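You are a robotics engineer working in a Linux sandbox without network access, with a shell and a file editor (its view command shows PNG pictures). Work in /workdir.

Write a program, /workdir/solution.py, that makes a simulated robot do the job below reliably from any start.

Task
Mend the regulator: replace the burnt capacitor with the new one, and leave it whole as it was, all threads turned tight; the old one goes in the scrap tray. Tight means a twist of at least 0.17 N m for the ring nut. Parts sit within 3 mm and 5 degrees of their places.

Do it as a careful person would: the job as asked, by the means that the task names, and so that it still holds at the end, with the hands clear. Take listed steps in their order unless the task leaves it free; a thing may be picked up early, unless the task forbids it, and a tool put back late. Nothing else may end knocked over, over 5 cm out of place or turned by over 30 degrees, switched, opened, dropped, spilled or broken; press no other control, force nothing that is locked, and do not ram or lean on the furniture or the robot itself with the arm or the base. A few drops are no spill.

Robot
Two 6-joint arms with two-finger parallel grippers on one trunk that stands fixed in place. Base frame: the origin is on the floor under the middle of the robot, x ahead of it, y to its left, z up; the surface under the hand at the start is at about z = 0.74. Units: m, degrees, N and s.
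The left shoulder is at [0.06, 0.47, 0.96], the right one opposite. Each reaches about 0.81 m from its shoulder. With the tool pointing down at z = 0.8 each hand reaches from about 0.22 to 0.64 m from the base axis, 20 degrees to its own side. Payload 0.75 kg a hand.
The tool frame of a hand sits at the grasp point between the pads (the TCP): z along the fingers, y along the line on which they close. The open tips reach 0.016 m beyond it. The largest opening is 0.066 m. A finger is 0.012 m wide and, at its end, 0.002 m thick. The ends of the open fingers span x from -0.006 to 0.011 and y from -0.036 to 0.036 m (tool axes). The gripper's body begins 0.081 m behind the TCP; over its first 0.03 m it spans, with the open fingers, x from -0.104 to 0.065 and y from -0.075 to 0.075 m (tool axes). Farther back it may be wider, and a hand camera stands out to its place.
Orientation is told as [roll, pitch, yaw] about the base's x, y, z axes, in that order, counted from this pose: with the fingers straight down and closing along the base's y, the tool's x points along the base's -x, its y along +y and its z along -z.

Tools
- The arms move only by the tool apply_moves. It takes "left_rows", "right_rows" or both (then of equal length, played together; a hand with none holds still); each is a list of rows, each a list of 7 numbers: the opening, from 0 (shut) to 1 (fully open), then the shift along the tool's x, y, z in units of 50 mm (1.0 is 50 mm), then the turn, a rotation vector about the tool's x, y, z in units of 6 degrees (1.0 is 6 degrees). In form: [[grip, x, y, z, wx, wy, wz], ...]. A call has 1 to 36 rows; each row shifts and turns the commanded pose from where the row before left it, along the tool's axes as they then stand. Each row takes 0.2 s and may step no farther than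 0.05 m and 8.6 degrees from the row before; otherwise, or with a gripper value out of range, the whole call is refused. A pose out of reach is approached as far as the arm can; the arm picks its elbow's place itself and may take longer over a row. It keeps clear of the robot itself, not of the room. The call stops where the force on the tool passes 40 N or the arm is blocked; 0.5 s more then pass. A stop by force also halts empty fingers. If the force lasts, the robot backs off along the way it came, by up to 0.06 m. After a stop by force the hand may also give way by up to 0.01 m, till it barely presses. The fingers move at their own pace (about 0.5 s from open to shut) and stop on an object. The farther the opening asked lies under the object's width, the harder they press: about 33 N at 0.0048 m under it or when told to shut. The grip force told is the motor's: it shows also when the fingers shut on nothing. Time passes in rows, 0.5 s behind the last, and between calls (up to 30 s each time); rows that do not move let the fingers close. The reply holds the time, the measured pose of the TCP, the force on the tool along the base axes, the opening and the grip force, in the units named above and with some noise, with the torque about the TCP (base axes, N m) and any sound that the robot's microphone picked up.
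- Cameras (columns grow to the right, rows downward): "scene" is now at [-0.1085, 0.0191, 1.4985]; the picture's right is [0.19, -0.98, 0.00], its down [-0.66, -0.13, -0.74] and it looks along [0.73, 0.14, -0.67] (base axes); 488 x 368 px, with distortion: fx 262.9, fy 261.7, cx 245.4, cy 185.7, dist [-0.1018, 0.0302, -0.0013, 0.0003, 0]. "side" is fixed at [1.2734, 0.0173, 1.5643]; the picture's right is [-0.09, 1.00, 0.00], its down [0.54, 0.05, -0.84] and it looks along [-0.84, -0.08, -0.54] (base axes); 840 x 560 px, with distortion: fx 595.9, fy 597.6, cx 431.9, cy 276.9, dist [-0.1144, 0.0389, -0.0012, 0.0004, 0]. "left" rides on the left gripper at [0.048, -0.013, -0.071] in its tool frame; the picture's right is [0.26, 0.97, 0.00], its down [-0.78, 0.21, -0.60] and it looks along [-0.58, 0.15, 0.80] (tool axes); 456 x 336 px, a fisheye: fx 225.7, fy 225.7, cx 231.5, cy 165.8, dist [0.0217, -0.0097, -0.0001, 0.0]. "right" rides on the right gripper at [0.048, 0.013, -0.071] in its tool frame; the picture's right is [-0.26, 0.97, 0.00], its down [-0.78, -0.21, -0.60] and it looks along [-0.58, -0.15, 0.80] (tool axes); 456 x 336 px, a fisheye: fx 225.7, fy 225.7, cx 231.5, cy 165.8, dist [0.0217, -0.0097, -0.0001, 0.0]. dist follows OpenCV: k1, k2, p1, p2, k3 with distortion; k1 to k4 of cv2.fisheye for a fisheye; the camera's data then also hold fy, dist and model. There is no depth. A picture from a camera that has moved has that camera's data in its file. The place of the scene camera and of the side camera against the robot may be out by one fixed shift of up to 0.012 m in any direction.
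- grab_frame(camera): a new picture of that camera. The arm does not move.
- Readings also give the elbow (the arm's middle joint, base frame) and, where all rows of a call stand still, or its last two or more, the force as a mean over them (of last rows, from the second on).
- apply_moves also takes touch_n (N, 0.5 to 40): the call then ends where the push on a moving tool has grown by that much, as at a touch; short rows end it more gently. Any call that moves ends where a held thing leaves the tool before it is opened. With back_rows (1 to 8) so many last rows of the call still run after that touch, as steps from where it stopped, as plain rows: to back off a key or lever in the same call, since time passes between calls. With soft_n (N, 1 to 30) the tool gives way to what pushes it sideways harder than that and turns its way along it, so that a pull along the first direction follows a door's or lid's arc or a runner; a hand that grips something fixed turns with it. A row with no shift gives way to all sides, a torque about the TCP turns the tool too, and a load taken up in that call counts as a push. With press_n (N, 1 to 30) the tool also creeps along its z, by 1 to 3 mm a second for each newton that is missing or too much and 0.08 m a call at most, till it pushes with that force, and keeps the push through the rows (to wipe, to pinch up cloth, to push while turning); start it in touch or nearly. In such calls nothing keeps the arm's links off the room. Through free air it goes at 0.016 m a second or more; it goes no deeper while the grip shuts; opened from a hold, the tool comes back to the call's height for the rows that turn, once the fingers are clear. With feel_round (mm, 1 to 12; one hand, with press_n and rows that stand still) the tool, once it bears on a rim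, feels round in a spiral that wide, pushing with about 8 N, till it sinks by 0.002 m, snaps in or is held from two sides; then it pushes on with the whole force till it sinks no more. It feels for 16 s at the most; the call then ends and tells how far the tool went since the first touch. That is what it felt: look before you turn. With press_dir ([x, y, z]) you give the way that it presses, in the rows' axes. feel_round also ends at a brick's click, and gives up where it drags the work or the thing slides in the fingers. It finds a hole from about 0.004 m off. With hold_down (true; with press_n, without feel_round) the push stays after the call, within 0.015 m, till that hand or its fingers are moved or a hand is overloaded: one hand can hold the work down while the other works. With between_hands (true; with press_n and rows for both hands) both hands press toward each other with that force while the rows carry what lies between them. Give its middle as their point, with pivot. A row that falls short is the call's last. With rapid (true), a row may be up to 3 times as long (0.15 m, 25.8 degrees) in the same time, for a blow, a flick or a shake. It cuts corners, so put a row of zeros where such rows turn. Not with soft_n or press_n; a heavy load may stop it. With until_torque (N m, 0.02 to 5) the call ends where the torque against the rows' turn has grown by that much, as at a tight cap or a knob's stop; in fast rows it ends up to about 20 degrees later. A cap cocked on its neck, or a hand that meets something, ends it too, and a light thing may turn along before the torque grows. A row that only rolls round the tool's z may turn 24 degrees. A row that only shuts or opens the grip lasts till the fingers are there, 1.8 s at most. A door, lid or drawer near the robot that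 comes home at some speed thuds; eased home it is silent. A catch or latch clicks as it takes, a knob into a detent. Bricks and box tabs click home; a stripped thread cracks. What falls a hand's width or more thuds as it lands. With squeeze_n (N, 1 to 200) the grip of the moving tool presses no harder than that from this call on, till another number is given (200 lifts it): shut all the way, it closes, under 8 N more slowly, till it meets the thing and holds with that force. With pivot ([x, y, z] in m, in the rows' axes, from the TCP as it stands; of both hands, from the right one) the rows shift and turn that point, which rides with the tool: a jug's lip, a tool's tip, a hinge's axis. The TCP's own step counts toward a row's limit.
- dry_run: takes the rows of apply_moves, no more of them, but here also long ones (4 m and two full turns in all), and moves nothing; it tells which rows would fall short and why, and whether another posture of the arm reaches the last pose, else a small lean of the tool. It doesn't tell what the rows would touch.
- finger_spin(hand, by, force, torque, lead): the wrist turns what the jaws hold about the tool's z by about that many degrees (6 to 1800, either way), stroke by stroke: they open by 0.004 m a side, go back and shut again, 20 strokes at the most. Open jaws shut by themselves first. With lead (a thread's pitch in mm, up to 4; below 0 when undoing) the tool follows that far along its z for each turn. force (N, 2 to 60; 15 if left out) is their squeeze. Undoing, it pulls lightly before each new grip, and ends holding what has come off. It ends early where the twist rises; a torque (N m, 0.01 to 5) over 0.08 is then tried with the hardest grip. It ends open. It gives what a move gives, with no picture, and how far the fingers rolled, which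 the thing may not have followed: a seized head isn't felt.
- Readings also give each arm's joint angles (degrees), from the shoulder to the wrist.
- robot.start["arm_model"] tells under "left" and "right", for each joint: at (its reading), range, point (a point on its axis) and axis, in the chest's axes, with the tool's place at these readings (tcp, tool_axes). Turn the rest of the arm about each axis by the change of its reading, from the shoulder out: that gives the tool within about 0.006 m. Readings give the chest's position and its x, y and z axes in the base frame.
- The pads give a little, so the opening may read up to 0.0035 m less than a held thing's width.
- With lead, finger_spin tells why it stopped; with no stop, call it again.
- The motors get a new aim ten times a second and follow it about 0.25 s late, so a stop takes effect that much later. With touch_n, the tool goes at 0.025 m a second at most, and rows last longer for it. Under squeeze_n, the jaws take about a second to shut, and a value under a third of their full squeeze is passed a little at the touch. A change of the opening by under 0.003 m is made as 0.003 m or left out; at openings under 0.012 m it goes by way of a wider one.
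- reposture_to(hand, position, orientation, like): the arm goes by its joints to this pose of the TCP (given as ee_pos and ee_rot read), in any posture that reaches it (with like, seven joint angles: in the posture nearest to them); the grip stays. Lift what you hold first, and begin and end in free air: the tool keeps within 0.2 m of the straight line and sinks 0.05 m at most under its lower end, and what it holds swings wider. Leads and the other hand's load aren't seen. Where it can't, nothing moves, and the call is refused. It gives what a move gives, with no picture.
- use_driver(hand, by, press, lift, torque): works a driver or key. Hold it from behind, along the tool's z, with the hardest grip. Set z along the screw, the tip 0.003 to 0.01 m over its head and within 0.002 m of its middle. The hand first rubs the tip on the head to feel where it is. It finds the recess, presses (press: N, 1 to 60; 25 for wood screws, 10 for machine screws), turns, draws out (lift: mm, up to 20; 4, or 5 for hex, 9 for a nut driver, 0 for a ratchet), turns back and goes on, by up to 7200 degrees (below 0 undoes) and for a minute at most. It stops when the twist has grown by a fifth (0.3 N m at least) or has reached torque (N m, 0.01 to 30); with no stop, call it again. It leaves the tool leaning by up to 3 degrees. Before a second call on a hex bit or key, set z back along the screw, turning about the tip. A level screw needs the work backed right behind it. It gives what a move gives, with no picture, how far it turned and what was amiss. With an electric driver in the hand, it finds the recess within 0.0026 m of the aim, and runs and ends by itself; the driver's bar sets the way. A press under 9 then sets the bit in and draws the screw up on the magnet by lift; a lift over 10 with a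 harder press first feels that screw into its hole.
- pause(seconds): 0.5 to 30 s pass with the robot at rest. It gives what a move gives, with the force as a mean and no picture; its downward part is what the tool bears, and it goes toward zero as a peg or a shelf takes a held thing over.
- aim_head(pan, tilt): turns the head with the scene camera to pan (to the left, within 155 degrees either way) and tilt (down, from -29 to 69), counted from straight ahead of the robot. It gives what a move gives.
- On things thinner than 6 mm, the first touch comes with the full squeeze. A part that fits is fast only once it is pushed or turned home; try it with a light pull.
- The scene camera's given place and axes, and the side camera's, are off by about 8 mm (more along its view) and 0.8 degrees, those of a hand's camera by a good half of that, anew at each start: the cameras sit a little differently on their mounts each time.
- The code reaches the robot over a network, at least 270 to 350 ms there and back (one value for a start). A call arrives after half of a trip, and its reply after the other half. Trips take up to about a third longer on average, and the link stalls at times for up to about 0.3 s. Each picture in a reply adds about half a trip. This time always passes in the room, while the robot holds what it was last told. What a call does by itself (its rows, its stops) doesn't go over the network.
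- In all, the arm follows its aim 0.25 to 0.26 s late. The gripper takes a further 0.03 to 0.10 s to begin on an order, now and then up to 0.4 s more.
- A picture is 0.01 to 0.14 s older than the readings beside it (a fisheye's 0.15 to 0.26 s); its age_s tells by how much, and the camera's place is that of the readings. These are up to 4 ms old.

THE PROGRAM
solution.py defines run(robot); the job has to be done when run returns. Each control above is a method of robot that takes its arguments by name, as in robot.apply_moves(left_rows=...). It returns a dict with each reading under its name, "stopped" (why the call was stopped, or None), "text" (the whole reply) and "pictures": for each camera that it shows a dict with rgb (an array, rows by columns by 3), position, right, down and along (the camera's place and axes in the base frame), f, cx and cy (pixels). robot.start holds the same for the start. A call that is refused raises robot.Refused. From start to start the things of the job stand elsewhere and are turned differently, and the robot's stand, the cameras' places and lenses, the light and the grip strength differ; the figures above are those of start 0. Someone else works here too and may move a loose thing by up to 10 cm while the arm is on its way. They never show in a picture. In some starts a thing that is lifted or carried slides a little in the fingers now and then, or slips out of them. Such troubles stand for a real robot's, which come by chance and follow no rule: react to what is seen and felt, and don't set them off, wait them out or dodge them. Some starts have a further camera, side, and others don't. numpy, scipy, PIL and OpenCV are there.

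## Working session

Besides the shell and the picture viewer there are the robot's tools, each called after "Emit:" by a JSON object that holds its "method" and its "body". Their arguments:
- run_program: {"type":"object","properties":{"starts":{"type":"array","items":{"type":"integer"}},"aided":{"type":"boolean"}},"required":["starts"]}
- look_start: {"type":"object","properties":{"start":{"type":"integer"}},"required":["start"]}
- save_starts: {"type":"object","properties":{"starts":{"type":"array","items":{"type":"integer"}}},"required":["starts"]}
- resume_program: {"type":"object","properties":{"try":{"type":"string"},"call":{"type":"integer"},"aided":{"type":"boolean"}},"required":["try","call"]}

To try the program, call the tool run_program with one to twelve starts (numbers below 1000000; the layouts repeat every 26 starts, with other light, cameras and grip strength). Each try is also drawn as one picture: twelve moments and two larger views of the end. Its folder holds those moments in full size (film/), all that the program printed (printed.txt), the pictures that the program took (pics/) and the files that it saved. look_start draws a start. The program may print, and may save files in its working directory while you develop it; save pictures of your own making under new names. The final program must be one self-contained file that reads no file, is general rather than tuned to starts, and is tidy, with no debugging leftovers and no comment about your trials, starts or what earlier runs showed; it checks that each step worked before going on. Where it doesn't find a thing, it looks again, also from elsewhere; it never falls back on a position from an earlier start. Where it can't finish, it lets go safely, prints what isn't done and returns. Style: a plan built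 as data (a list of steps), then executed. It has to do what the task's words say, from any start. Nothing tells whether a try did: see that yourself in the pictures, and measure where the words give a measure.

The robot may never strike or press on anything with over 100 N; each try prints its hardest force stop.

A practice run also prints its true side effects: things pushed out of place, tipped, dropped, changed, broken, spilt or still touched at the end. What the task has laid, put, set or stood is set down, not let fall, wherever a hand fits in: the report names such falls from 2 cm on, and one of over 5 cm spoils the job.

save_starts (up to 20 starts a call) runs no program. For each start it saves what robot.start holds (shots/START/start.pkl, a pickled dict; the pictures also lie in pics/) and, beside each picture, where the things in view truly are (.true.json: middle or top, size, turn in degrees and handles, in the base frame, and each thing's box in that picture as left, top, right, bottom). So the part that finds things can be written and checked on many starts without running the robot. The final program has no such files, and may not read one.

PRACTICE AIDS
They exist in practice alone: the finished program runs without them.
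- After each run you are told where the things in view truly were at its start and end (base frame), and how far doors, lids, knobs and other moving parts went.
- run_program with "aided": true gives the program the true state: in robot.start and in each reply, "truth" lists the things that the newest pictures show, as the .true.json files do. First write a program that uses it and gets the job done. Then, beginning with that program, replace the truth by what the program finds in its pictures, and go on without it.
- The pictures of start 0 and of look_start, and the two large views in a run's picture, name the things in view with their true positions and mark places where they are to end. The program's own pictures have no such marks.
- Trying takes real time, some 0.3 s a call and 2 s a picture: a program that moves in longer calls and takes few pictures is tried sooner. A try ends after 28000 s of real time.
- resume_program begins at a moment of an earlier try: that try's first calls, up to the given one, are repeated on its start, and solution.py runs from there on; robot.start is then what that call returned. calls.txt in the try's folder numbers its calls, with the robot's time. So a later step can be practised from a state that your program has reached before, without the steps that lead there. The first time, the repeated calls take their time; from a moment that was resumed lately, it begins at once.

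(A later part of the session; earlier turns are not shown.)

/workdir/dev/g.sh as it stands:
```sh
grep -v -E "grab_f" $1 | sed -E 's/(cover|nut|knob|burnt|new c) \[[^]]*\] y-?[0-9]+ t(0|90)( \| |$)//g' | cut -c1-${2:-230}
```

```bash
cd /workdir; sh dev/g.sh runs/027*/dbg.txt 240 | sed -E 's/cover seat[^|]*\| (new c seat[^|]*\|)?//'
```

```text
#363 apply_ t=660.6 R8 [315.8 -54.3 802.7][ -0.   -0.1 -85.5] F[0.3 1.1 3.8] T[-19  23   2] w23.5 g33 until_torque=0.08  
#364 apply_ t=664.9 R14 [317.9 -46.7 807. ][-0.3 -1.  85.6] F[ -6.6 -11.2   1. ] T[ 28 -30  -5] w23.5 g33   
#365 apply_ t=668.1 R8 [323.1 -51.7 806.2][  0.4   0.4 -89.2] F[ 1.3 -2.   6.3] T[-45   1   5] w23.5 g33 until_torque=0.08  
#366 apply_ t=672.3 R14 [316.7 -49.9 802. ][-0.3 -0.7 84.7] F[-4.2 -8.9 -0.3] T[ 36 -24  -3] w22.8 g33   
#367 apply_ t=676.1 R8 [311.1 -45.1 801.2][  0.4   0.9 -88.9] F[0.6 3.2 0. ] T[-14  -5   8] w22.3 g34 until_torque=0.08  
     T: nut seat[ 0 -1  0] y-111 t0 | regul [306 -19 740] y-92 t0
     look right regulator False {'board': 0.97, 'tray': 0.32, 'knob': 0.71} off [ 8.2 -7.5  1.3 -1.3  1.8 -3.6] rel [ 1.5 -0.9  0.5  0.2  0.1 -0.4] err [ 9.4 -4.9  2.8]
#369 apply_ t=681.0 R14 [323.  -57.4 799.8][ 0.2  0.1 81.6] F[ 0.  -1.3  3.1] T[ 31  62 -44] w23.5 g33   
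#370 apply_ t=683.8 R8 [319.3 -55.2 799.6][ -0.2   0.1 -16.5] F[3.7 5.4 1.8] T[-40  39 -14] w23.5 g32 until_torque=0.08 STOP stopped in row 6 (right hand): the torque grew by the amount asked; the commanded pose is now the me ['stopped in r
     T: nut seat[-1  1  0] y-174 t0 | regul [313 -23 740] y-86 t0
     look right regulator False {'board': 0.83, 'tray': 0.58, 'knob': 0.66} off [ 7.1 -6.3  2.6 -1.4  1.7 -3.2] rel [-1.4 -0.8  1.1  0.  -0.2  0.3] err [ 2.4 -0.9 -3.2]
#372 apply_ t=688.0 R11 [317.8 -53.4 801.9][-0.2 -0.2 86.4] F[ 4.1  7.  -0.2] T[ 4  6 -2] w23.5 g32   
#373 apply_ t=689.2 R1 [315.9 -52.8 802.1][-0.1 -0.1 79.9] F[0.2 1.6 0.1] T[20 -5 -1] w23.5 g33   
#374 apply_ t=690.3 R1 [315.1 -52.6 801.9][-0.1 -0.3 73.1] F[ 3.3  6.6 -0.6] T[  9 -25   7] w23.5 g33   
#375 apply_ t=691.3 R1 [314.8 -52.5 801.9][-0.  -0.2 66.4] F[2.2 3.7 0.1] T[  6 -16   7] w23.5 g33   
#376 apply_ t=692.4 R1 [315.1 -52.6 802. ][-0.1 -0.2 59.3] F[3.1 5.3 0. ] T[-20   1   3] w23.5 g33   
#377 apply_ t=693.6 R1 [314.8 -52.5 802.1][ 0.1 -0.2 52.1] F[-0.2  2.6 -0.5] T[-1 -9  7] w23.5 g33   
#378 apply_ t=694.8 R1 [314.6 -52.8 802.2][-0.  -0.2 45.4] F[1.8 5.2 0.8] T[-8  0  5] w23.5 g33   
#379 apply_ t=695.9 R1 [314.7 -52.7 802.1][ 0.  -0.3 38.5] F[3.3 7.2 0. ] T[-10 -21  15] w23.5 g33   
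#380 apply_ t=697.0 R1 [313.8 -52.  802.2][ 0.2 -0.2 31.8] F[ 1.8  4.5 -0.1] T[-10  -9  13] w23.5 g34   
#381 apply_ t=698.0 R1 [312.9 -51.7 802.2][ 0.1 -0.2 25. ] F[1.7 4.3 0.2] T[-9  5  9] w23.5 g33   
#382 apply_ t=701.2 R9 [320.  -49.2 807. ][-0.4 -0.9 84.4] F[0.9 1.5 3.7] T[-34  34   2] w23.7 g33   
#383 apply_ t=702.4 R8 [316.1 -46.9 807.3][-0.2 -1.  79.4] F[ 1.4  4.  -0.5] T[-24  34 -14] w23.5 g33 until_torque=0.08 STOP stopped in row 2 (right hand): the torque grew by the amount asked; the commanded pose is now the me ['stopped in r
     T: nut seat[-1  0  0] y148 t0 | regul [316 -19 740] y-100 t0
     look right regulator False {'board': 0.47, 'tray': 0.44} off [ 7.7 -6.7  1.7 -1.   2.  -3.2] rel [ 0.4  0.4 -0.7 -0.2  0.4  0. ] err [-0.6 -4.9 10.8]
#385 apply_ t=705.9 R7 [319.3 -55.  800.1][-0.1 -0.1 85.9] F[-2.4 -5.3  5. ] T[ 34 -12   2] w23.0 g33   
#386 apply_ t=706.9 R1 [317.9 -55.6 800.4][ 0.1  0.1 80.4] F[-4.  -7.5  4.4] T[ 30 -28  24] w23.0 g33   
#387 apply_ t=708.0 R1 [314.7 -53.9 800. ][ 0.   0.3 74.8] F[-3.2 -4.4  4.9] T[ 48 -28  41] w23.0 g33   
#388 apply_ t=709.1 R1 [313.3 -53.8 800. ][-0.   0.5 66.2] F[-2.6 -3.7  7.5] T[28  7  9] w22.1 g33   
#389 apply_ t=710.3 R1 [312.2 -53.7 800. ][-0.   0.5 59.7] F[-2.9 -3.1  8.2] T[-3  9 17] w21.4 g32   
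#390 apply_ t=711.3 R1 [311.5 -53.5 800. ][ 0.1  0.6 53. ] F[-4.3 -5.8  5.9] T[-3 13 25] w21.2 g33   
#391 apply_ t=712.4 R1 [312.4 -53.5 800. ][ 0.   0.6 45.4] F[-7.1 -9.3  6.1] T[26  6  0] w18.4 g33   
#392 apply_ t=713.4 R1 [312.6 -53.3 800. ][-0.1  0.6 39. ] F[-6.6 -9.5  5.1] T[33 -3 13] w18.6 g33   
#393 apply_ t=714.4 R1 [312.3 -52.8 799.9][-0.1  0.6 32.7] F[-0.2  3.6  8.1] T[-54   7  24] w18.6 g33   
#394 apply_ t=715.4 R1 [310.9 -51.9 799.9][-0.2  0.5 24.6] F[-5.5 -6.7  5.3] T[26 -8 -1] w15.9 g33   
#395 apply_ t=719.0 R9 [325.7 -56.4 800.1][-0.3 -0.5 82.9] F[-2.  -5.2  3.4] T[ 44   3 -19] w23.7 g33   
#396 apply_ t=720.3 R8 [320.  -52.5 800. ][-0.1 -0.6 72.2] F[ 1.8  2.9 -0.7] T[-16  18  -2] w23.7 g33 until_torque=0.08 STOP stopped in row 3 (right hand): the torque grew by the amount asked; the commanded pose is now the me ['stopped in r
     T: nut seat[-1  0  0] y122 t0 | regul [318 -20 740] y-96 t0
     look right regulator False {'board': 0.51, 'tray': 0.35} off [ 6.4 -7.   2.7 -1.   1.4 -3.1] rel [ 0.2 -1.2  1.   0.6 -0.   0.1] err [-2.6 -3.9  6.8]
#398 apply_ t=723.6 R7 [323.9 -57.2 801.3][ 0.  -0.  83.7] F[-1.7 -6.4  3.5] T[ 39  19 -35] w23.0 g33   
#399 apply_ t=724.6 R1 [320.6 -55.3 801. ][ 0.   0.1 79.5] F[-4.5 -9.4  2.2] T[68  7  4] w23.0 g34   
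#400 apply_ t=725.7 R1 [319.9 -54.9 801.2][-0.   0.2 73.1] F[-0.7 -4.   4.3] T[-25  21  12] w23.0 g33   
#401 apply_ t=726.7 R1 [316.7 -53.  801.4][ 0.   0.1 66.5] F[-1.6 -3.2  2.8] T[-8  8 15] w22.8 g33   
#402 apply_ t=727.7 R1 [315.1 -52.7 801.3][ 0.   0.3 59.8] F[ -8.1 -12.2   6.1] T[26 -3 22] w22.1 g32   
#403 apply_ t=728.7 R1 [314.  -51.8 801. ][ 0.1  0.3 53.5] F[-5.9 -7.9  6.2] T[17 -1 25] w17.7 g33   
#404 apply_ t=729.8 R1 [307.9 -47.9 801. ][ 0.2  0.4 48.7] F[-8.1 -8.6  4.3] T[-10  -5  48] w17.7 g33   
#405 apply_ t=730.8 R1 [306.7 -47.  801.3][ 0.1  0.4 47.8] F[-6.2 -5.8 -1.3] T[34 -9 41] w17.7 g33   
#406 apply_ t=732.0 R1 [312.2 -50.4 801.3][-0.3  0.3 45. ] F[2.  1.9 0.4] T[-25  24  -4] w31.5 g1   
#407 apply_ t=734.5 R8 [313.9 -50.  848.4][-0.3 -0.1 45.2] F[ 1.6  2.2 -6.8] T[ 34 -11  -7] w31.5 g0   
     T: nut seat[0 0 0] y122 t0 | regul [321  -8 740] y-108 t0
     search regulator [323.7 -11.3 740. ][   0.     0.  -107.4] 0.69
     look right regulator True {'tray': 0.46, 'regul': 0.61, 'knob': 0.65} off [ 6.4 -7.2  2.4 -1.1  1.7 -2.5] rel [14.1  3.7 -0.7 -0.3 -0.2 19.1] err [ 3.7 -3.2  0.2]
== checkpoint 408 tight
#409 apply_ t=747.8 R31 [ 299.1 -150.4  828.7][ -0.2  15.5 -95.4] F[0.5 0.9 4.5] T[-31  19  17] w66.0 g0   
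     T: nut seat[0 0 0] y122 t0 | regul [321  -8 740] y-108 t0
     look right knob True {'regul': 0.75, 'knob': 0.82} off [ 5.3 -6.9  1.5 -0.5  2.2 -2.5] rel [ 4.3  1.8  0.1  0.  -0.1 -0.6] err [ 4.  -3.3 -0.9]
#411 apply_ t=750.3 R5 [ 299.3 -150.1  780. ][ -0.1  14.8 -95.2] F[-3.3 -4.4  4.8] T[-19  30  -2] w66.0 g0   
     T: nut seat[0 0 0] y122 t0 | regul [321  -8 740] y-108 t0
     look right knob True {'knob': 0.79} off [ 5.4 -6.3  1.6 -0.3  2.3 -2.8] rel [-0.3 -0.5  0.5 -0.1  0.2 -2.2] err [ 4.  -3.4  1.1]
#413 apply_ t=752.9 R6 [ 299.4 -146.3  759.5][  0.2  15.1 -92.8] F[-3.2 -5.3  4.9] T[-18  26   6] w48.1 g0   
#414 apply_ t=754.5 R4 [ 299.5 -146.2  759. ][  0.1  15.4 -92.6] F[0.7 1.2 2.5] T[ 11 -28   3] w48.1 g0   
#415 apply_ t=756.1 R4 [ 298.3 -147.8  758.8][ -0.1  15.3 -93.1] F[ 5.2  9.  -4.1] T[-15  20  10] w48.1 g0   
#416 apply_ t=757.9 R1 [ 298.2 -148.9  758.8][  0.1  15.1 -93.1] F[5.5 6.6 0.1] T[-22  28  15] w29.0 g33   
#417 apply_ t=760.3 R8 [ 298.5 -149.3  781.9][  0.   15.1 -93.2] F[-0.1  0.2 -9. ] T[ 24 -21  -8] w29.0 g33   
#418 apply_ t=763.1 R10 [311.8 -49.  863.9][   0.2   14.7 -107.5] F[-5.6 -7.9  1.6] T[ 16 -24   0] w29.0 g32   
     T: nut seat[0 0 0] y122 t0 | knob seat[ 3 -3 52] y-1 t0 | regul [321  -8 740] y-108 t0
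     grip knob 0.77 moved [ 0.6 -0.  -1.4 -0.   0.8 -2.6] seat [ 2.1 -0.  18.4]
     look right regulator True {'board': 0.47, 'tray': 0.38, 'regul': 0.6} off [ 7.7 -8.1 -0.7 -0.8  2.1 -3.1] rel [-1.3 -2.  -2.4  0.  -0.   0.1] err [ 5.4 -3.8 -0.2]
#420 apply_ t=765.5 R4 [313.8 -46.8 829.2][  -0.6   13.7 -110.7] F[-4.  -5.5  3.5] T[-31  11  10] w29.0 g33   
     T: nut seat[0 0 0] y122 t0 | knob seat[ 1 -2 19] y-4 t1 | regul [321  -8 740] y-108 t0
     grip knob 0.71 moved [-0.  -0.  -0.1 -0.  -0.1 -0.1] seat [ 2.1 -0.  18.3]
     look right regulator True {'board': 0.73, 'tray': 0.33, 'regul': 0.62} off [ 7.7 -7.8 -0.9 -0.9  2.1 -3.1] rel [-0.3 -0.4 -0.1 -0.1 -0.   0.1] err [ 5.5 -3.8 -0.2]
   at [ 0.5 -1.4 18.8][-0.1 -0.8  0.5]
== checkpoint 421 hover
#422 apply_ t=768.0 R5 [314.4 -45.6 825.4][  -0.8   14.5 -111.5] F[1.2 1.6 3.8] T[-21  28   0] w29.0 g33   
#423 apply_ t=769.6 R4 [314.5 -45.5 824.7][  -0.8   14.5 -111.4] F[-0.2  0.8  3.7] T[-28  14   4] w29.0 g33   
#424 apply_ t=771.3 R4 [314.2 -47.  823.1][  -0.5   14.4 -111. ] F[1.7 4.7 3. ] T[-24  27  -8] w29.0 g33   
#425 apply_ t=772.9 R4 [316.1 -47.6 823.5][  -0.7   14.5 -110.8] F[-2.  -2.4 -2.8] T[  8 -20   3] w29.0 g33   
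#426 apply_ t=774.5 R4 [315.9 -46.6 825. ][  -0.8   14.5 -111. ] F[-1.9 -3.9 -3.9] T[ 29 -16  -2] w29.0 g33   
#427 apply_ t=776.1 R4 [315.4 -47.5 823.5][  -0.8   14.5 -111.1] F[2.9 5.3 0.2] T[-24  25   1] w29.0 g33   
   at [ 0.7  0.6 13.2][-0.2  0.   0. ]
     T: nut seat[0 0 0] y122 t0 | knob seat[ 1  1 14] y-4 t1 | regul [321  -8 740] y-108 t0
#429 apply_ t=779.2 R9 [314.8 -46.5 815.9][  -0.2   14.6 -111.3] F[ 0.5 -0.8  6.8] T[-7  5  0] w29.0 g34   
   at [-0.  -0.1  5.6][ 0.5  0.1 -0.3]
     T: nut seat[0 0 0] y122 t0 | knob seat[ 1 -1  7] y-4 t0 | regul [321  -8 740] y-108 t0
#431 apply_ t=782.5 R10 [314.1 -46.7 809.7][  -0.8   14.2 -111. ] F[-0.9 -4.5 10.6] T[ 34 -26  -3] w29.0 g33   
   at [ 0.5 -0.9 -0.6][-0.1 -0.3  0.2]
     T: nut seat[-1  0  0] y121 t0 | knob seat[-1  0  1] y-4 t1 | regul [320  -9 740] y-108 t0
#433 apply_ t=785.8 R10 [313.9 -47.5 808.8][  -0.6   14.5 -111.1] F[ 4.3  6.2 17.8] T[-15  18  -8] w29.0 g33   ['heard: snap']
   at [ 1.2 -0.7 -1.5][0.1 0.  0. ]
     T: nut seat[ 1 -1  0] y121 t0 | knob seat[ 1 -1  0] y-4 t0 | regul [320  -9 740] y-108 t0
#435 apply_ t=787.8 R4 [313.2 -48.4 809.3][  -0.6   14.  -111.1] F[-2.6 -4.3 -3.6] T[ 36 -18  -5] w29.0 g34   
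#436 apply_ t=789.0 R1 [314.4 -48.8 809.3][  -0.8   14.  -111.1] F[-0.6  0.4 -1.8] T[-11  -5   1] w43.0 g0   
#437 apply_ t=791.5 R8 [315.  -47.6 855.6][  -0.8   14.2 -110.9] F[ 1.6  0.8 -7.3] T[30 -7 -5] w43.0 g0   
     T: nut seat[0 0 0] y121 t0 | knob seat[0 0 0] y-4 t0 | regul [319 -10 740] y-108 t0
     look right regulator True {'board': 0.49, 'tray': 0.35, 'regul': 0.79} off [ 7.3 -7.6 -0.7 -0.8  1.8 -3.3] rel [-1.7  1.1  0.1  0.3  0.1  0.4] err [ 6.2 -3.1 -0.8]
== checkpoint 438 knob
#439 apply_ t=794.2 R6 [314.4 -48.5 881.4][  -0.4   14.3 -111.1] F[ 0.   1.1 -7.6] T[ 31 -12  -5] w43.0 g0   
#440 apply_ t=798.9 R18 [ 296.9 -317.2  982.1][  0.9   0.4 -45.5] F[7.6 5.6 0.3] T[ 22 -20  -3] w66.0 g0   
#441 apply_ t=801.1 L7 [310.8  31.7 828. ][ 0.7 48.5 91.1] F[ 6.8 -7.7 -9.4] T[-26  20 -17] w0.0 g26   
#442 apply_ t=804.6 L13 [326.6 -10.5 876.6][ 0.3  9.5 71.4] F[-9.2 14.6 -1.7] T[-34 -13   6] w66.0 g0   
     T: knob seat[0 0 0] y-4 t0 | regul [319 -10 740] y-108 t0
     look left regulator True {'board': 0.67, 'tray': 0.56, 'regul': 0.84} off [ 2.1 -8.8  0.3 -1.7 -1.5 -0.9] rel [ 3.2 -2.7  0.2 -0.3 -0.8 -0.7] err [ 6.3 -3.4 -0.5]
#444 apply_ t=807.2 L5 [324.2 -10.8 829.8][ 0.4  9.8 71.3] F[ 1.8 -1.6  4.9] T[28 29 -3] w66.0 g0   
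     T: knob seat[0 0 0] y-4 t0 | regul [319 -10 740] y-108 t0
     look left regulator True {'board': 0.59, 'tray': 0.62, 'regul': 0.83} off [ 1.5 -9.   0.4 -1.6 -1.5 -1. ] rel [ 0.5 -0.2  0.2 -0.1  0.1  0.1] err [ 6.  -3.2 -0.6]
#446 apply_ t=809.6 L4 [324.5 -12.7 830.4][ 0.1  9.8 71.3] F[-7.5 12.2  2.1] T[ 3 -7 -1] w66.0 g0   
#447 apply_ t=812.3 L9 [326.3 -12.7 775.8][-0.3  9.8 71.7] F[ 0.6 -0.8  3.6] T[34 14 -7] w66.0 g0   
#448 apply_ t=813.9 L4 [323.1 -11.9 769.5][ 0.5  9.8 71.3] F[-8.4 13.3  3.3] T[-28 -31   7] w66.0 g0   
#449 apply_ t=815.5 L4 [326.  -12.7 772. ][-0.1 10.1 71.4] F[  7.9 -14.8  -5.9] T[ 31  13 -11] w66.0 g0   
#450 apply_ t=817.1 L4 [326.3 -12.3 774.2][-0.1 10.  71.4] F[  7.1 -11.9  -7.7] T[-27 -30  -2] w66.0 g0   
#451 apply_ t=818.8 L4 [325.  -11.2 773.4][ 0.1  9.8 71.4] F[  9.1 -11.9  -3.7] T[17 10 -7] w66.0 g0   
#452 apply_ t=820.4 L4 [324.9 -14.  775.3][-0.2 10.1 71.4] F[-7.7 12.8  2.1] T[-27 -14   0] w66.0 g0   
#453 apply_ t=822.1 L1 [324.6 -14.3 775.4][-0.2 10.1 71.3] F[-6.5 10.9  1.3] T[-24 -13   9] w56.8 g33   
#454 apply_ t=823.9 L5 [323.7 -12.9 781.9][ 0.4  9.7 71.1] F[  2.2  -2.6 -11.4] T[-32 -17  10] w56.8 g33   
#455 apply_ t=827.8 L15 [448.9 218.2 822.9][ 0.4 10.2 91. ] F[ 2.5 -1.4  3.2] T[ 24  32 -12] w56.8 g33   
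     T: knob seat[0 0 0] y-4 t1 | regul [441 223 786] y-89 t1
     grip regulator 0.7 moved [ 0.2  0.   0.6  0.2 -0.1  0. ] seat [-7.1  0.  35.3]
     look left board True {'board': 0.79} off [ 5.6 -6.9 -0.1 -0.6 -2.3 -1.1] rel [ 0.4 -1.1 -0.4  0.1 -0.  -0.1] err [ 6.8 -3.6 -0.3]
#457 apply_ t=830.1 L4 [446.6 211.9 808.1][ 0.6 10.  90. ] F[-9.8  5.6  1.2] T[ 23  28 -11] w56.8 g33   
#458 apply_ t=831.7 L4 [448.2 211.6 808.5][ 0.1 10.  89.9] F[ 0.  -0.7 -7.8] T[ 2 26  5] w56.8 g33   
#459 apply_ t=833.3 L4 [450.6 209.8 811.1][-0.6 10.6 89.8] F[ 7.6 -4.3 -7.8] T[ 9  6 -9] w56.8 g33   
#460 apply_ t=835.0 L4 [449.6 213.  811. ][ 0.1 10.2 90.3] F[ 4.6 -2.6 -5.3] T[-14 -21  10] w56.8 g33   
#461 apply_ t=836.6 L4 [447.4 214.5 809.2][ 0.3 10.  90.3] F[ 1.8 -0.6  1.4] T[16 19 -4] w56.8 g33   
#462 apply_ t=838.2 L4 [449.3 213.3 809.2][-0.1 10.2 90.1] F[-5.8  3.8  1.6] T[ 16  26 -10] w56.8 g33   
#463 apply_ t=840.5 L7 [450.8 213.1 799.8][-0.3 10.4 90.2] F[-4.9  2.4  7. ] T[ 29 -18  -1] w56.8 g32   
#464 apply_ t=841.7 L2 [451.  212.9 799.7][-0.3 10.5 90.2] F[-3.9  3.   0.1] T[-8 -9  8] w56.8 g33   
#465 apply_ t=843.0 L1 [451.  212.9 799.8][-0.3 10.5 90.2] F[-2.6  1.1  0.4] T[10  8 -1] w66.0 g0   
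#466 apply_ t=845.2 L7 [451.6 212.3 833.7][-1.  10.8 90. ] F[ 0.9 -1.  -7.4] T[-21 -33   9] w66.0 g0   
     T: knob seat[ 0 -1  0] y-4 t0 | regul [445 218 764] y-89 t0
     look left regulator True {'board': 0.75, 'regul': 0.8} off [ 5.8 -7.1  0.2 -0.5 -2.1 -1.1] rel [-0.1  0.   0.1 -0.1  0.1  0.1] err [ 6.2 -4.5 -0.8]
#468 apply_ t=848.3 L6 [451.7 212.2 860. ][-1.  10.8 90. ] F[-0.3  0.3 -8.3] T[-21 -31  11] w66.0 g0   
#469 apply_ t=851.9 L14 [296.8 379.5 984.6][-0.9 -0.1 44.9] F[ 7.2 -2.5 -0.9] T[-22 -30   2] w66.0 g0   
```

```bash
cd /workdir; ls dev; wc -l dev/*.py; cat dev/mk.sh; cat dev/g1.py dev/v1.py
```

```text
b1.py
bundle.py
cams014.pkl
dbg.py
e1.py
e2.py
e3.py
e4.py
e5.py
e6.py
f.sh
f1.py
fing.pkl
fing.py
g.sh
g1.py
harness.py
j1.py
kin0.py
lib0.py
lib1.py
m1.py
mk.sh
mont.py
off.py
show.py
sub.py
t1.py
t10.py
t11.py
t12.py
t13.py
t14.py
t2.py
t20.py
t21.py
t22.py
t23.py
t24.py
t25.py
t26.py
t27.py
t3.py
t4.py
t5.py
t6.py
t7.py
t8.py
t9.py
trk0.py
v1.py
vis0.py
w1.py
x0.py
x1.py
   166 dev/b1.py
    40 dev/bundle.py
    19 dev/dbg.py
    20 dev/e1.py
    18 dev/e2.py
    19 dev/e3.py
    12 dev/e4.py
    19 dev/e5.py
    13 dev/e6.py
    55 dev/f1.py
    71 dev/fing.py
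    87 dev/g1.py
    97 dev/harness.py
   339 dev/j1.py
    29 dev/kin0.py
    44 dev/lib0.py
    38 dev/lib1.py
   196 dev/m1.py
    11 dev/mont.py
    18 dev/off.py
    14 dev/show.py
     6 dev/sub.py
     7 dev/t1.py
    16 dev/t10.py
    30 dev/t11.py
    11 dev/t12.py
    11 dev/t13.py
    16 dev/t14.py
    13 dev/t2.py
    20 dev/t20.py
    18 dev/t21.py
    15 dev/t22.py
    50 dev/t23.py
    15 dev/t24.py
    15 dev/t25.py
    16 dev/t26.py
    14 dev/t27.py
    11 dev/t3.py
     9 dev/t4.py
    26 dev/t5.py
    10 dev/t6.py
    27 dev/t7.py
    23 dev/t8.py
    14 dev/t9.py
    60 dev/trk0.py
   318 dev/v1.py
    39 dev/vis0.py
    46 dev/w1.py
    66 dev/x0.py
    15 dev/x1.py
  2262 total
cd /workdir/dev; cat g1.py v1.py f1.py m1.py w1.py b1.py j1.py harness.py "$@" > ../solution.py
import copy
import itertools

import cv2
import numpy as np
from scipy.ndimage import map_coordinates
from scipy.spatial.transform import Rotation

MM = 0.001
UP = np.array([0.0, 0.0, 1.0])


# ---------------------------------------------------------------- poses (4 x 4 matrices)

def frame(p=(0, 0, 0), R=np.eye(3)):
    T = np.eye(4)
    T[:3, :3], T[:3, 3] = R, p
    return T


def shift(x=0.0, y=0.0, z=0.0):
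    return frame((x, y, z))


def turn(axis, degrees):
    return frame(R=Rotation.from_euler(axis, degrees, degrees=True).as_matrix())


def inv(T):
    return frame(-T[:3, :3].T @ T[:3, 3], T[:3, :3].T)


def apply(T, points):
    return np.asarray(points) @ T[:3, :3].T + T[:3, 3]


def unit(v):
    return v / (np.linalg.norm(v, axis=-1, keepdims=True) + 1e-12)


def rotvec(R):
    return Rotation.from_matrix(R).as_rotvec()


def nudged(T, d):
    """T shifted by d[:3] and turned by d[3:] about its own origin, both in the outer axes."""
    return frame(T[:3, 3] + d[:3], Rotation.from_rotvec(d[3:]).as_matrix() @ T[:3, :3])


def between(A, B):
    """The nudge that takes A to B."""
    return np.r_[B[:3, 3] - A[:3, 3], rotvec(B[:3, :3] @ A[:3, :3].T)]


def gap(A, B):
    """Distance (m) and angle (degrees) between two poses."""
    d = between(A, B)
    return np.linalg.norm(d[:3]), np.degrees(np.linalg.norm(d[3:]))


def yaw_of(T):
    return np.degrees(np.arctan2(T[1, 0] - T[0, 1], T[0, 0] + T[1, 1]))


def tilt_of(T):
    return np.degrees(np.arccos(np.clip(T[2, 2], -1, 1)))


def standing(x, y, z, yaw):
    return shift(x, y, z) @ turn('z', yaw)


def wrap(degrees, period=360.0):
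    return (degrees + period / 2) % period - period / 2


def nearest_rotation(M):
    u, _, vt = np.linalg.svd(np.asarray(M, float))
    return u @ vt


def spread(mm, degrees):
    """Standard deviations of a pose, as a nudge."""
    return np.r_[np.broadcast_to(mm, 3) * MM, np.radians(np.broadcast_to(degrees, 3))]


DOWN = frame(R=np.diag([-1.0, 1.0, -1.0]))


# ---------------------------------------------------------------- pictures

def features(rgb):
    """Log brightness and two log colour ratios; shadows hardly change the ratios."""
    v = np.log(np.asarray(rgb, np.float32) + 20.0)
    return np.stack([v.mean(-1), 4 * (v[..., 0] - v[..., 1]), 3 * (v[..., 1] - v[..., 2])], -1)


COLOURS = {
    'unknown': (128, 128, 128), 'table': (200, 170, 128), 'board': (150, 126, 110), 'cream': (215, 213, 185),
    'slate': (80, 84, 92), 'black': (42, 42, 44), 'brass': (175, 135, 55), 'red': (200, 52, 52),
    'green': (58, 118, 78), 'white': (225, 223, 210), 'blue': (45, 85, 160), 'steel': (150, 150, 150),
    'board edge': (110, 88, 62), 'brown': (125, 82, 58), 'polished brass': (215, 185, 90), 'gloss': (42, 42, 44),
    'hole': (105, 88, 62), 'ink': (150, 150, 135), 'red ink': (210, 160, 140),
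}
GLARE = {'polished brass': (235, 232, 220), 'gloss': (130, 130, 140)}
MATERIALS = list(COLOURS)
SHADES = features([(colour, GLARE.get(name, colour)) for name, colour in COLOURS.items()])


class Picture:
    def __init__(self, data):
        self.data = data
        self.rgb = np.asarray(data['rgb'])
        self.size = self.rgb.shape[:2]
        self.smooth = cv2.GaussianBlur(self.rgb.astype(np.float32), (0, 0), 0.7)
        self.told = frame(data['position'], nearest_rotation(np.array([data[k] for k in ('right', 'down', 'along')]).T))
        self.blocked = np.zeros(self.size, bool)
        if data['model'] == 'fisheye':
            v, u = np.indices(self.size)
            self.blocked = np.hypot(u - data['cx'], v - data['cy']) > 1.04 * data['f']

    def project(self, X):
        """Pixels of points that are given in the camera's axes."""
        d, k = self.data, self.data['dist']
        if d['model'] == 'fisheye':
            r = np.hypot(X[..., 0], X[..., 1]) + 1e-12
            th = np.arctan2(r, X[..., 2])
            t2 = np.minimum(th * th, 3.0)
            s = th * (1 + t2 * (k[0] + t2 * (k[1] + t2 * (k[2] + t2 * k[3])))) / r
            a, b = X[..., 0] * s, X[..., 1] * s
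        else:
            z = np.maximum(X[..., 2], 1e-3)
            x, y = X[..., 0] / z, X[..., 1] / z
            r2 = np.minimum(x * x + y * y, 4.0)
            s = 1 + r2 * (k[0] + r2 * (k[1] + r2 * k[4]))
            a = x * s + 2 * k[2] * x * y + k[3] * (r2 + 2 * x * x)
            b = y * s + k[2] * (r2 + 2 * y * y) + 2 * k[3] * x * y
        return np.stack([d['f'] * a + d['cx'], d['fy'] * b + d['cy']], -1)

    def open_at(self, uv):
        """Which pixels lie inside the picture and clear of the fingers."""
        u, v = np.round(uv[..., 0]).astype(int), np.round(uv[..., 1]).astype(int)
        inside = (u > 2) & (u < self.size[1] - 3) & (v > 2) & (v < self.size[0] - 3)
        return inside & ~self.blocked[np.where(inside, v, 0), np.where(inside, u, 0)]

    def hiding(self, hulls):
        """This picture with the convex hulls of some sets of points (in the camera's axes) blocked out."""
        mask, t = np.zeros(self.size, np.uint8), np.linspace(0, 1, 6)[:, None, None, None]
        for corners in hulls:
            points = (corners[None, :, None] * t + corners[None, None, :] * (1 - t)).reshape(-1, 3)
            points = points[points[:, 2] > 0.005]
            if len(points):
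                cv2.fillConvexPoly(mask, cv2.convexHull(np.round(self.project(points)).astype(np.int32)), 1)
        pic = copy.copy(self)
        pic.blocked = self.blocked | (cv2.dilate(mask, np.ones((5, 5), np.uint8)) > 0)
        return pic

    def sample(self, uv):
        flat = uv.reshape(-1, uv.shape[-2], 2).astype(np.float32)
        return cv2.remap(self.smooth, flat, None, cv2.INTER_LINEAR, borderMode=cv2.BORDER_REPLICATE).reshape(*uv.shape[:-1], 3)


# ---------------------------------------------------------------- shapes (sizes in mm)

def corners(lo, hi):
    return np.array(list(itertools.product(*zip(lo, hi))))


class Box:
    """A block. Its edges are sampled every step (never, if that is 0), leaving out rounded corners."""

    def __init__(self, x, y, z, material, step=3.0, sides=None, corner=0.0):
        self.lo, self.hi = np.array([x, y, z], float).T * MM
        self.materials = np.array([MATERIALS.index(m) for m in (sides or material, sides or material, material)])
        points, along = [np.zeros((0, 3))], [np.zeros((0, 3))]
        for a in range(0 if not step else 2 if corner else 3):
            lo, hi = self.lo[a] + corner * MM, self.hi[a] - corner * MM
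            n = max(1, int((hi - lo) / (step * MM)))
            for i in (self.lo, self.hi):
                for j in (self.lo, self.hi):
                    p = np.empty((n, 3))
                    p[:, a] = lo + (np.arange(n) + 0.5) / n * (hi - lo)
                    p[:, (a + 1) % 3], p[:, (a + 2) % 3] = i[(a + 1) % 3], j[(a + 2) % 3]
                    points.append(p)
                    along.append(np.tile(np.eye(3)[a], (n, 1)))
        self.points, self.along = np.vstack(points), np.vstack(along)

    def edges(self, eye):
        return self.points, self.along

    def hit(self, eye, rays):
        rays = np.where(abs(rays) < 1e-9, 1e-9, rays)
        a, b = (self.lo - eye) / rays, (self.hi - eye) / rays
        near = np.minimum(a, b)
        t = near.max(1)
        return np.where((t < np.maximum(a, b).min(1)) & (t > 0), t, np.inf), near.argmax(1)


class Drum:
    """An upright cylinder."""

    def __init__(self, radius, z, material, step=1.5, x=0.0, sides=None):
        self.centre, self.radius, self.z = np.array([x, 0.0]) * MM, radius * MM, np.array(z, float) * MM
        self.materials, self.step = np.array([MATERIALS.index(m) for m in (sides or material, sides or material, material)]), step

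    def edges(self, eye):
        if not self.step:
            return np.zeros((0, 3)), np.zeros((0, 3))
        n = max(8, int(2 * np.pi * self.radius / (self.step * MM)))
        m = max(1, int((self.z[1] - self.z[0]) / (self.step * MM)))
        ring = np.arange(n) * 2 * np.pi / n
        d = eye[:2] - self.centre
        side = np.arctan2(d[1], d[0]) + np.array([-1, 1]) * np.arccos(min(1.0, self.radius / (np.hypot(*d) + 1e-9)))
        a = np.r_[ring, ring, np.repeat(side, m)]
        z = np.r_[np.repeat(self.z, n), np.tile(self.z[0] + (np.arange(m) + 0.5) / m * (self.z[1] - self.z[0]), 2)]
        along = np.c_[-np.sin(a), np.cos(a), 0 * a]
        along[2 * n:] = UP
        return np.c_[self.centre + self.radius * np.c_[np.cos(a), np.sin(a)], z], along

    def hit(self, eye, rays):
        o = eye[:2] - self.centre
        a, b = (rays[:, :2] ** 2).sum(1) + 1e-12, rays[:, :2] @ o
        disc = b * b - a * (o @ o - self.radius ** 2)
        root = np.sqrt(np.maximum(disc, 0))
        caps = (self.z - eye[2]) / np.where(abs(rays[:, 2:]) < 1e-9, 1e-9, rays[:, 2:])
        wall = (-b - root) / a
        t = np.maximum(wall, caps.min(1))
        inside = (disc > 0) & (t < np.minimum((-b + root) / a, caps.max(1))) & (t > 0)
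        return np.where(inside, t, np.inf), np.where(wall == t, 0, 2)


class Placed:
    """A shape at a pose within a larger whole."""

    def __init__(self, shape, pose):
        self.shape, self.pose, self.back, self.materials = shape, pose, inv(pose), shape.materials

    def edges(self, eye):
        points, along = self.shape.edges(apply(self.back, eye))
        return apply(self.pose, points), along @ self.pose[:3, :3].T

    def hit(self, eye, rays):
        return self.shape.hit(apply(self.back, eye), rays @ self.pose[:3, :3])


def cast(scene, eye, rays):
    """Range, material and a face number of what each ray meets first. A scene is a list of (shapes, pose)."""
    depth, material, face = np.full(len(rays), np.inf), np.zeros(len(rays), int), np.zeros(len(rays), int)
    for shapes, pose in scene:
        o, r = apply(inv(pose), eye), rays @ pose[:3, :3]
        for shape in shapes:
            t, f = shape.hit(o, r)
            nearer = t < depth
            depth[nearer], material[nearer], face[nearer] = t[nearer], shape.materials[f[nearer]], f[nearer]
    return depth, material, face


# ---------------------------------------------------------------- finding things by their edges

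def outline(pic, camera, shapes, pose, scene, clip=True):
    """The edge points of some shapes that the camera should see, in the shapes' axes, with the way that
    they run and the change of colour across them, without and with glare (zero where it isn't known)."""
    eye = camera[:3, 3]
    parts = [s.edges(apply(inv(pose), eye)) for s in shapes]
    P, D = np.vstack([p for p, _ in parts]), np.vstack([d for _, d in parts])
    if clip:
        keep = pic.open_at(pic.project(apply(inv(camera) @ pose, P)))
        P, D = P[keep], D[keep]
    if not len(P):
        return P, D, np.zeros((0, 2, 3))
    rays = apply(pose, P) - eye
    dist = np.linalg.norm(rays, axis=1)
    rays = unit(rays)
    across = np.cross(rays, D @ pose[:3, :3].T)
    n, wide = len(P), 1.2 / pic.data['f'] * unit(across)
    depth, material, face = (v.reshape(3, n) for v in cast(scene, eye, np.vstack([rays + wide, rays - wide, rays])))
    jump = abs(np.minimum(depth[0], 9) - np.minimum(depth[1], 9)) > 0.03 * dist
    step = (material[0] != material[1]) | (face[0] != face[1]) | jump
    keep = (depth[2] > dist - 0.7 * MM) & step & (np.linalg.norm(across, axis=1) > 0.15) & (depth[:2].min(0) > 0.9 * dist)
    change = (SHADES[material[0]] - SHADES[material[1]]) * (material[:2] > 0).all(0)[:, None, None]
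    return P[keep], D[keep], change[keep]


def image_edges(pic, T, P, D):
    """Pixels, tangents and normals of edge points under the pose T (shapes in the camera's axes)."""
    X = apply(T, P)
    uv = pic.project(X)
    tangent = unit(pic.project(X + 1e-4 * D @ T[:3, :3].T) - uv)
    return uv, tangent, np.c_[-tangent[:, 1], tangent[:, 0]]


def likeness(step, change):
    """How much a measured colour step looks like the edge that is expected: 0 to 1."""
    step, size = step[..., None, :], np.linalg.norm(change, axis=-1)
    along = (step * unit(change)).sum(-1)
    cosine = along / (np.linalg.norm(step, axis=-1) + 1e-6)
    known = np.tanh(np.maximum(along, 0) / (0.1 + 0.25 * size)) * np.clip(cosine / 0.6, 0, 1)
    return np.where(size > 0, known, 0.5 * np.tanh(abs(step[..., 0]) / 0.12)).max(-1)


def match_edges(pic, uv, tangent, normal, change, reach):
    """For each point, the best edge within reach along its normal: its place in the picture and its likeness."""
    s = np.arange(-2 * reach - 4, 2 * reach + 5) / 2
    line = uv[:, None] + s[None, :, None] * normal[:, None]
    colour = sum(pic.sample(line + k * tangent[:, None]) for k in (-1.3, 0, 1.3)) / 3
    shade = features(colour)
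    like = likeness(shade[:, 8:] - shade[:, :-8], change[:, None]) * pic.open_at(line[:, 4:-4])
    strength = np.linalg.norm(colour[:, 4:-2] - colour[:, 2:-4], axis=-1)
    mid, s, rows = strength[:, 1:-1], s[4:-4], np.arange(len(uv))
    like = like * ((mid >= strength[:, 2:]) & (mid > strength[:, :-2]))
    i = (like * np.sqrt(mid / (mid.max(1, keepdims=True) + 1e-6)) * np.exp(-0.5 * (s / reach) ** 2)).argmax(1)
    a, b, c = (strength[rows, i + k] for k in range(3))
    offset = s[i] + 0.5 * np.clip(0.5 * (a - c) / np.minimum(a - 2 * b + c, -1e-9), -1, 1)
    return uv + offset[:, None] * normal, like[rows, i]


def agreement(pic, camera, shapes, pose, scene):
    """How well the picture bears out some shapes at a pose (0 to 1), and on how many points that rests.
    Edges of every direction have to agree, so that a thing that has slid along its length scores low."""
    P, D, change = outline(pic, camera, shapes, pose, scene)
    if len(P) < 12:
        return 0.0, len(P)
    uv, tangent, normal = image_edges(pic, inv(camera) @ pose, P, D)
    target, like = match_edges(pic, uv, tangent, normal, change, 2)
    hit = like * np.exp(-0.5 * ((target - uv) ** 2).sum(1) / 1.2 ** 2)
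    glare = (pic.sample(uv[:, None] + [[-2], [2]] * normal[:, None])[..., 1] > 232).all(1)
    best = np.maximum(hit, np.where(glare, 0.25, np.where(change[:, 0].any(1), 1.0, 0.5)))
    angles = np.arange(12) * np.pi / 12
    share = (normal @ [np.cos(angles), np.sin(angles)]) ** 4 + 0.02
    return float((hit.sum() / best.sum() + (hit @ share / (best @ share)).min()) / 2), len(P)


class Fit:
    """One rigid thing in a fit: its shapes, its pose, and where it is believed to be, with what spread."""

    def __init__(self, shapes, pose, sigma):
        self.shapes, self.pose, self.prior, self.sigma, self.error = shapes, pose, pose, sigma, sigma


def refine(pic, tool, mount, things, backdrop, reaches):
    """Moves the tool (a Fit that carries the camera at mount) and the things till their edges lie on the picture's."""
    fits = [tool] + things
    for reach in reaches:
        scene = [(t.shapes, t.pose) for t in things] + backdrop
        found = []
        for t in things:
            P, D, change = outline(pic, tool.pose @ mount, t.shapes, t.pose, scene)
            if len(P):
                uv, tangent, normal = image_edges(pic, inv(tool.pose @ mount) @ t.pose, P, D)
                found.append((t, P, normal, *match_edges(pic, uv, tangent, normal, change, reach)))
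        for _ in range(3):
            weight = np.concatenate([f.sigma for f in fits]) ** -2.0
            A, b = np.diag(weight), weight * np.concatenate([between(f.pose, f.prior) for f in fits])
            view = inv(tool.pose @ mount)
            for t, P, normal, target, like in found:
                W = apply(t.pose, P)
                uv = pic.project(apply(view, W))
                miss = ((target - uv) * normal).sum(1)
                g = np.stack([((pic.project(apply(view, W + 1e-5 * e)) - uv) * normal).sum(1) / 1e-5 for e in np.eye(3)], 1)
                J, k = np.zeros((len(P), len(b))), 6 * fits.index(t)
                J[:, :6] = -np.c_[g, np.cross(W - tool.pose[:3, 3], g)]
                J[:, k:k + 6] = np.c_[g, np.cross(W - t.pose[:3, 3], g)]
                w = like ** 2 / (1 + (miss / (0.3 * reach)) ** 2) / (0.75 * reach) ** 2
                A += J.T @ (J * w[:, None])
                b += J.T @ (w * miss)
            cov = np.linalg.inv(A)
            for f, d, e in zip(fits, (cov @ b).reshape(-1, 6), np.sqrt(np.diag(cov)).reshape(-1, 6)):
                f.pose, f.error = nudged(f.pose, d), e


def scan(pic, camera, shapes, around, radius, swing, backdrop, allowed, count=4):
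    """Scores and likeliest poses of a thing at allowed places within a radius and a swing of yaw (degrees) of a pose."""
    eye, view = camera[:3, 3], inv(camera)
    far = np.linalg.norm(around[:3, 3] - eye)
    size = max(np.linalg.norm(s.edges(eye)[0][:, :2], axis=1).max(initial=0) for s in shapes)
    pixels = np.clip(0.3 * size * pic.data['f'] / far, 1.5, 3.5)
    fine, shade = pixels * far / pic.data['f'], features(cv2.GaussianBlur(pic.smooth, (0, 0), 0.3 * pixels))
    n = int(np.ceil(min(radius, 0.15 * far) / fine))
    square = lambda k: np.mgrid[-k:k + 1, -k:k + 1].reshape(2, -1).T
    offsets, tile = fine * square(n), fine * (2 * n + 1)
    turns = int(np.radians(swing) * size / fine)
    found = []
    for centre in tile * square(int(round(radius / tile))):
        moves = centre + offsets
        moves = moves[(np.linalg.norm(moves, axis=1) <= radius) & allowed(around[:3, 3] + moves @ np.eye(2, 3))]
        outlined = None
        for yaw in np.linspace(-swing, swing, 2 * turns + 3)[1:-1] if len(moves) else []:
            pose = nudged(around, np.r_[centre, 0, 0, 0, np.radians(yaw)])
            if outlined is None or yaw > outlined + 25:
                edges = outline(pic, camera, shapes, pose, [(shapes, pose)] + backdrop, clip=False)
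                known = np.flatnonzero(edges[2][:, 0].any(1))
                P, D, change = (e[known[::len(known) // 70 + 1]] for e in edges)
                outlined = yaw
            if len(P) < 12:
                continue
            normal = 0.7 * pixels * image_edges(pic, view @ pose, P, D)[2]
            uv = pic.project((apply(view @ pose, P) + ((moves - centre) @ view[:3, :2].T)[:, None]).astype(np.float32))
            sides = [cv2.remap(shade, (uv + k * normal).astype(np.float32), None, cv2.INTER_NEAREST) for k in (1, -1)]
            score = np.where(pic.open_at(uv), likeness(sides[0] - sides[1], change), 0.2).mean(1)
            found += [(score[i], nudged(pose, np.r_[moves[i] - centre, 0, 0, 0, 0])) for i in np.argsort(score)[-2:]]
    best = []
    for score, pose in sorted(found, key=lambda f: -f[0])[:200]:
        if len(best) < count and all(gap(pose, b)[0] > 2.5 * fine for _, b in best):
            best.append((score, pose))
    return best
```

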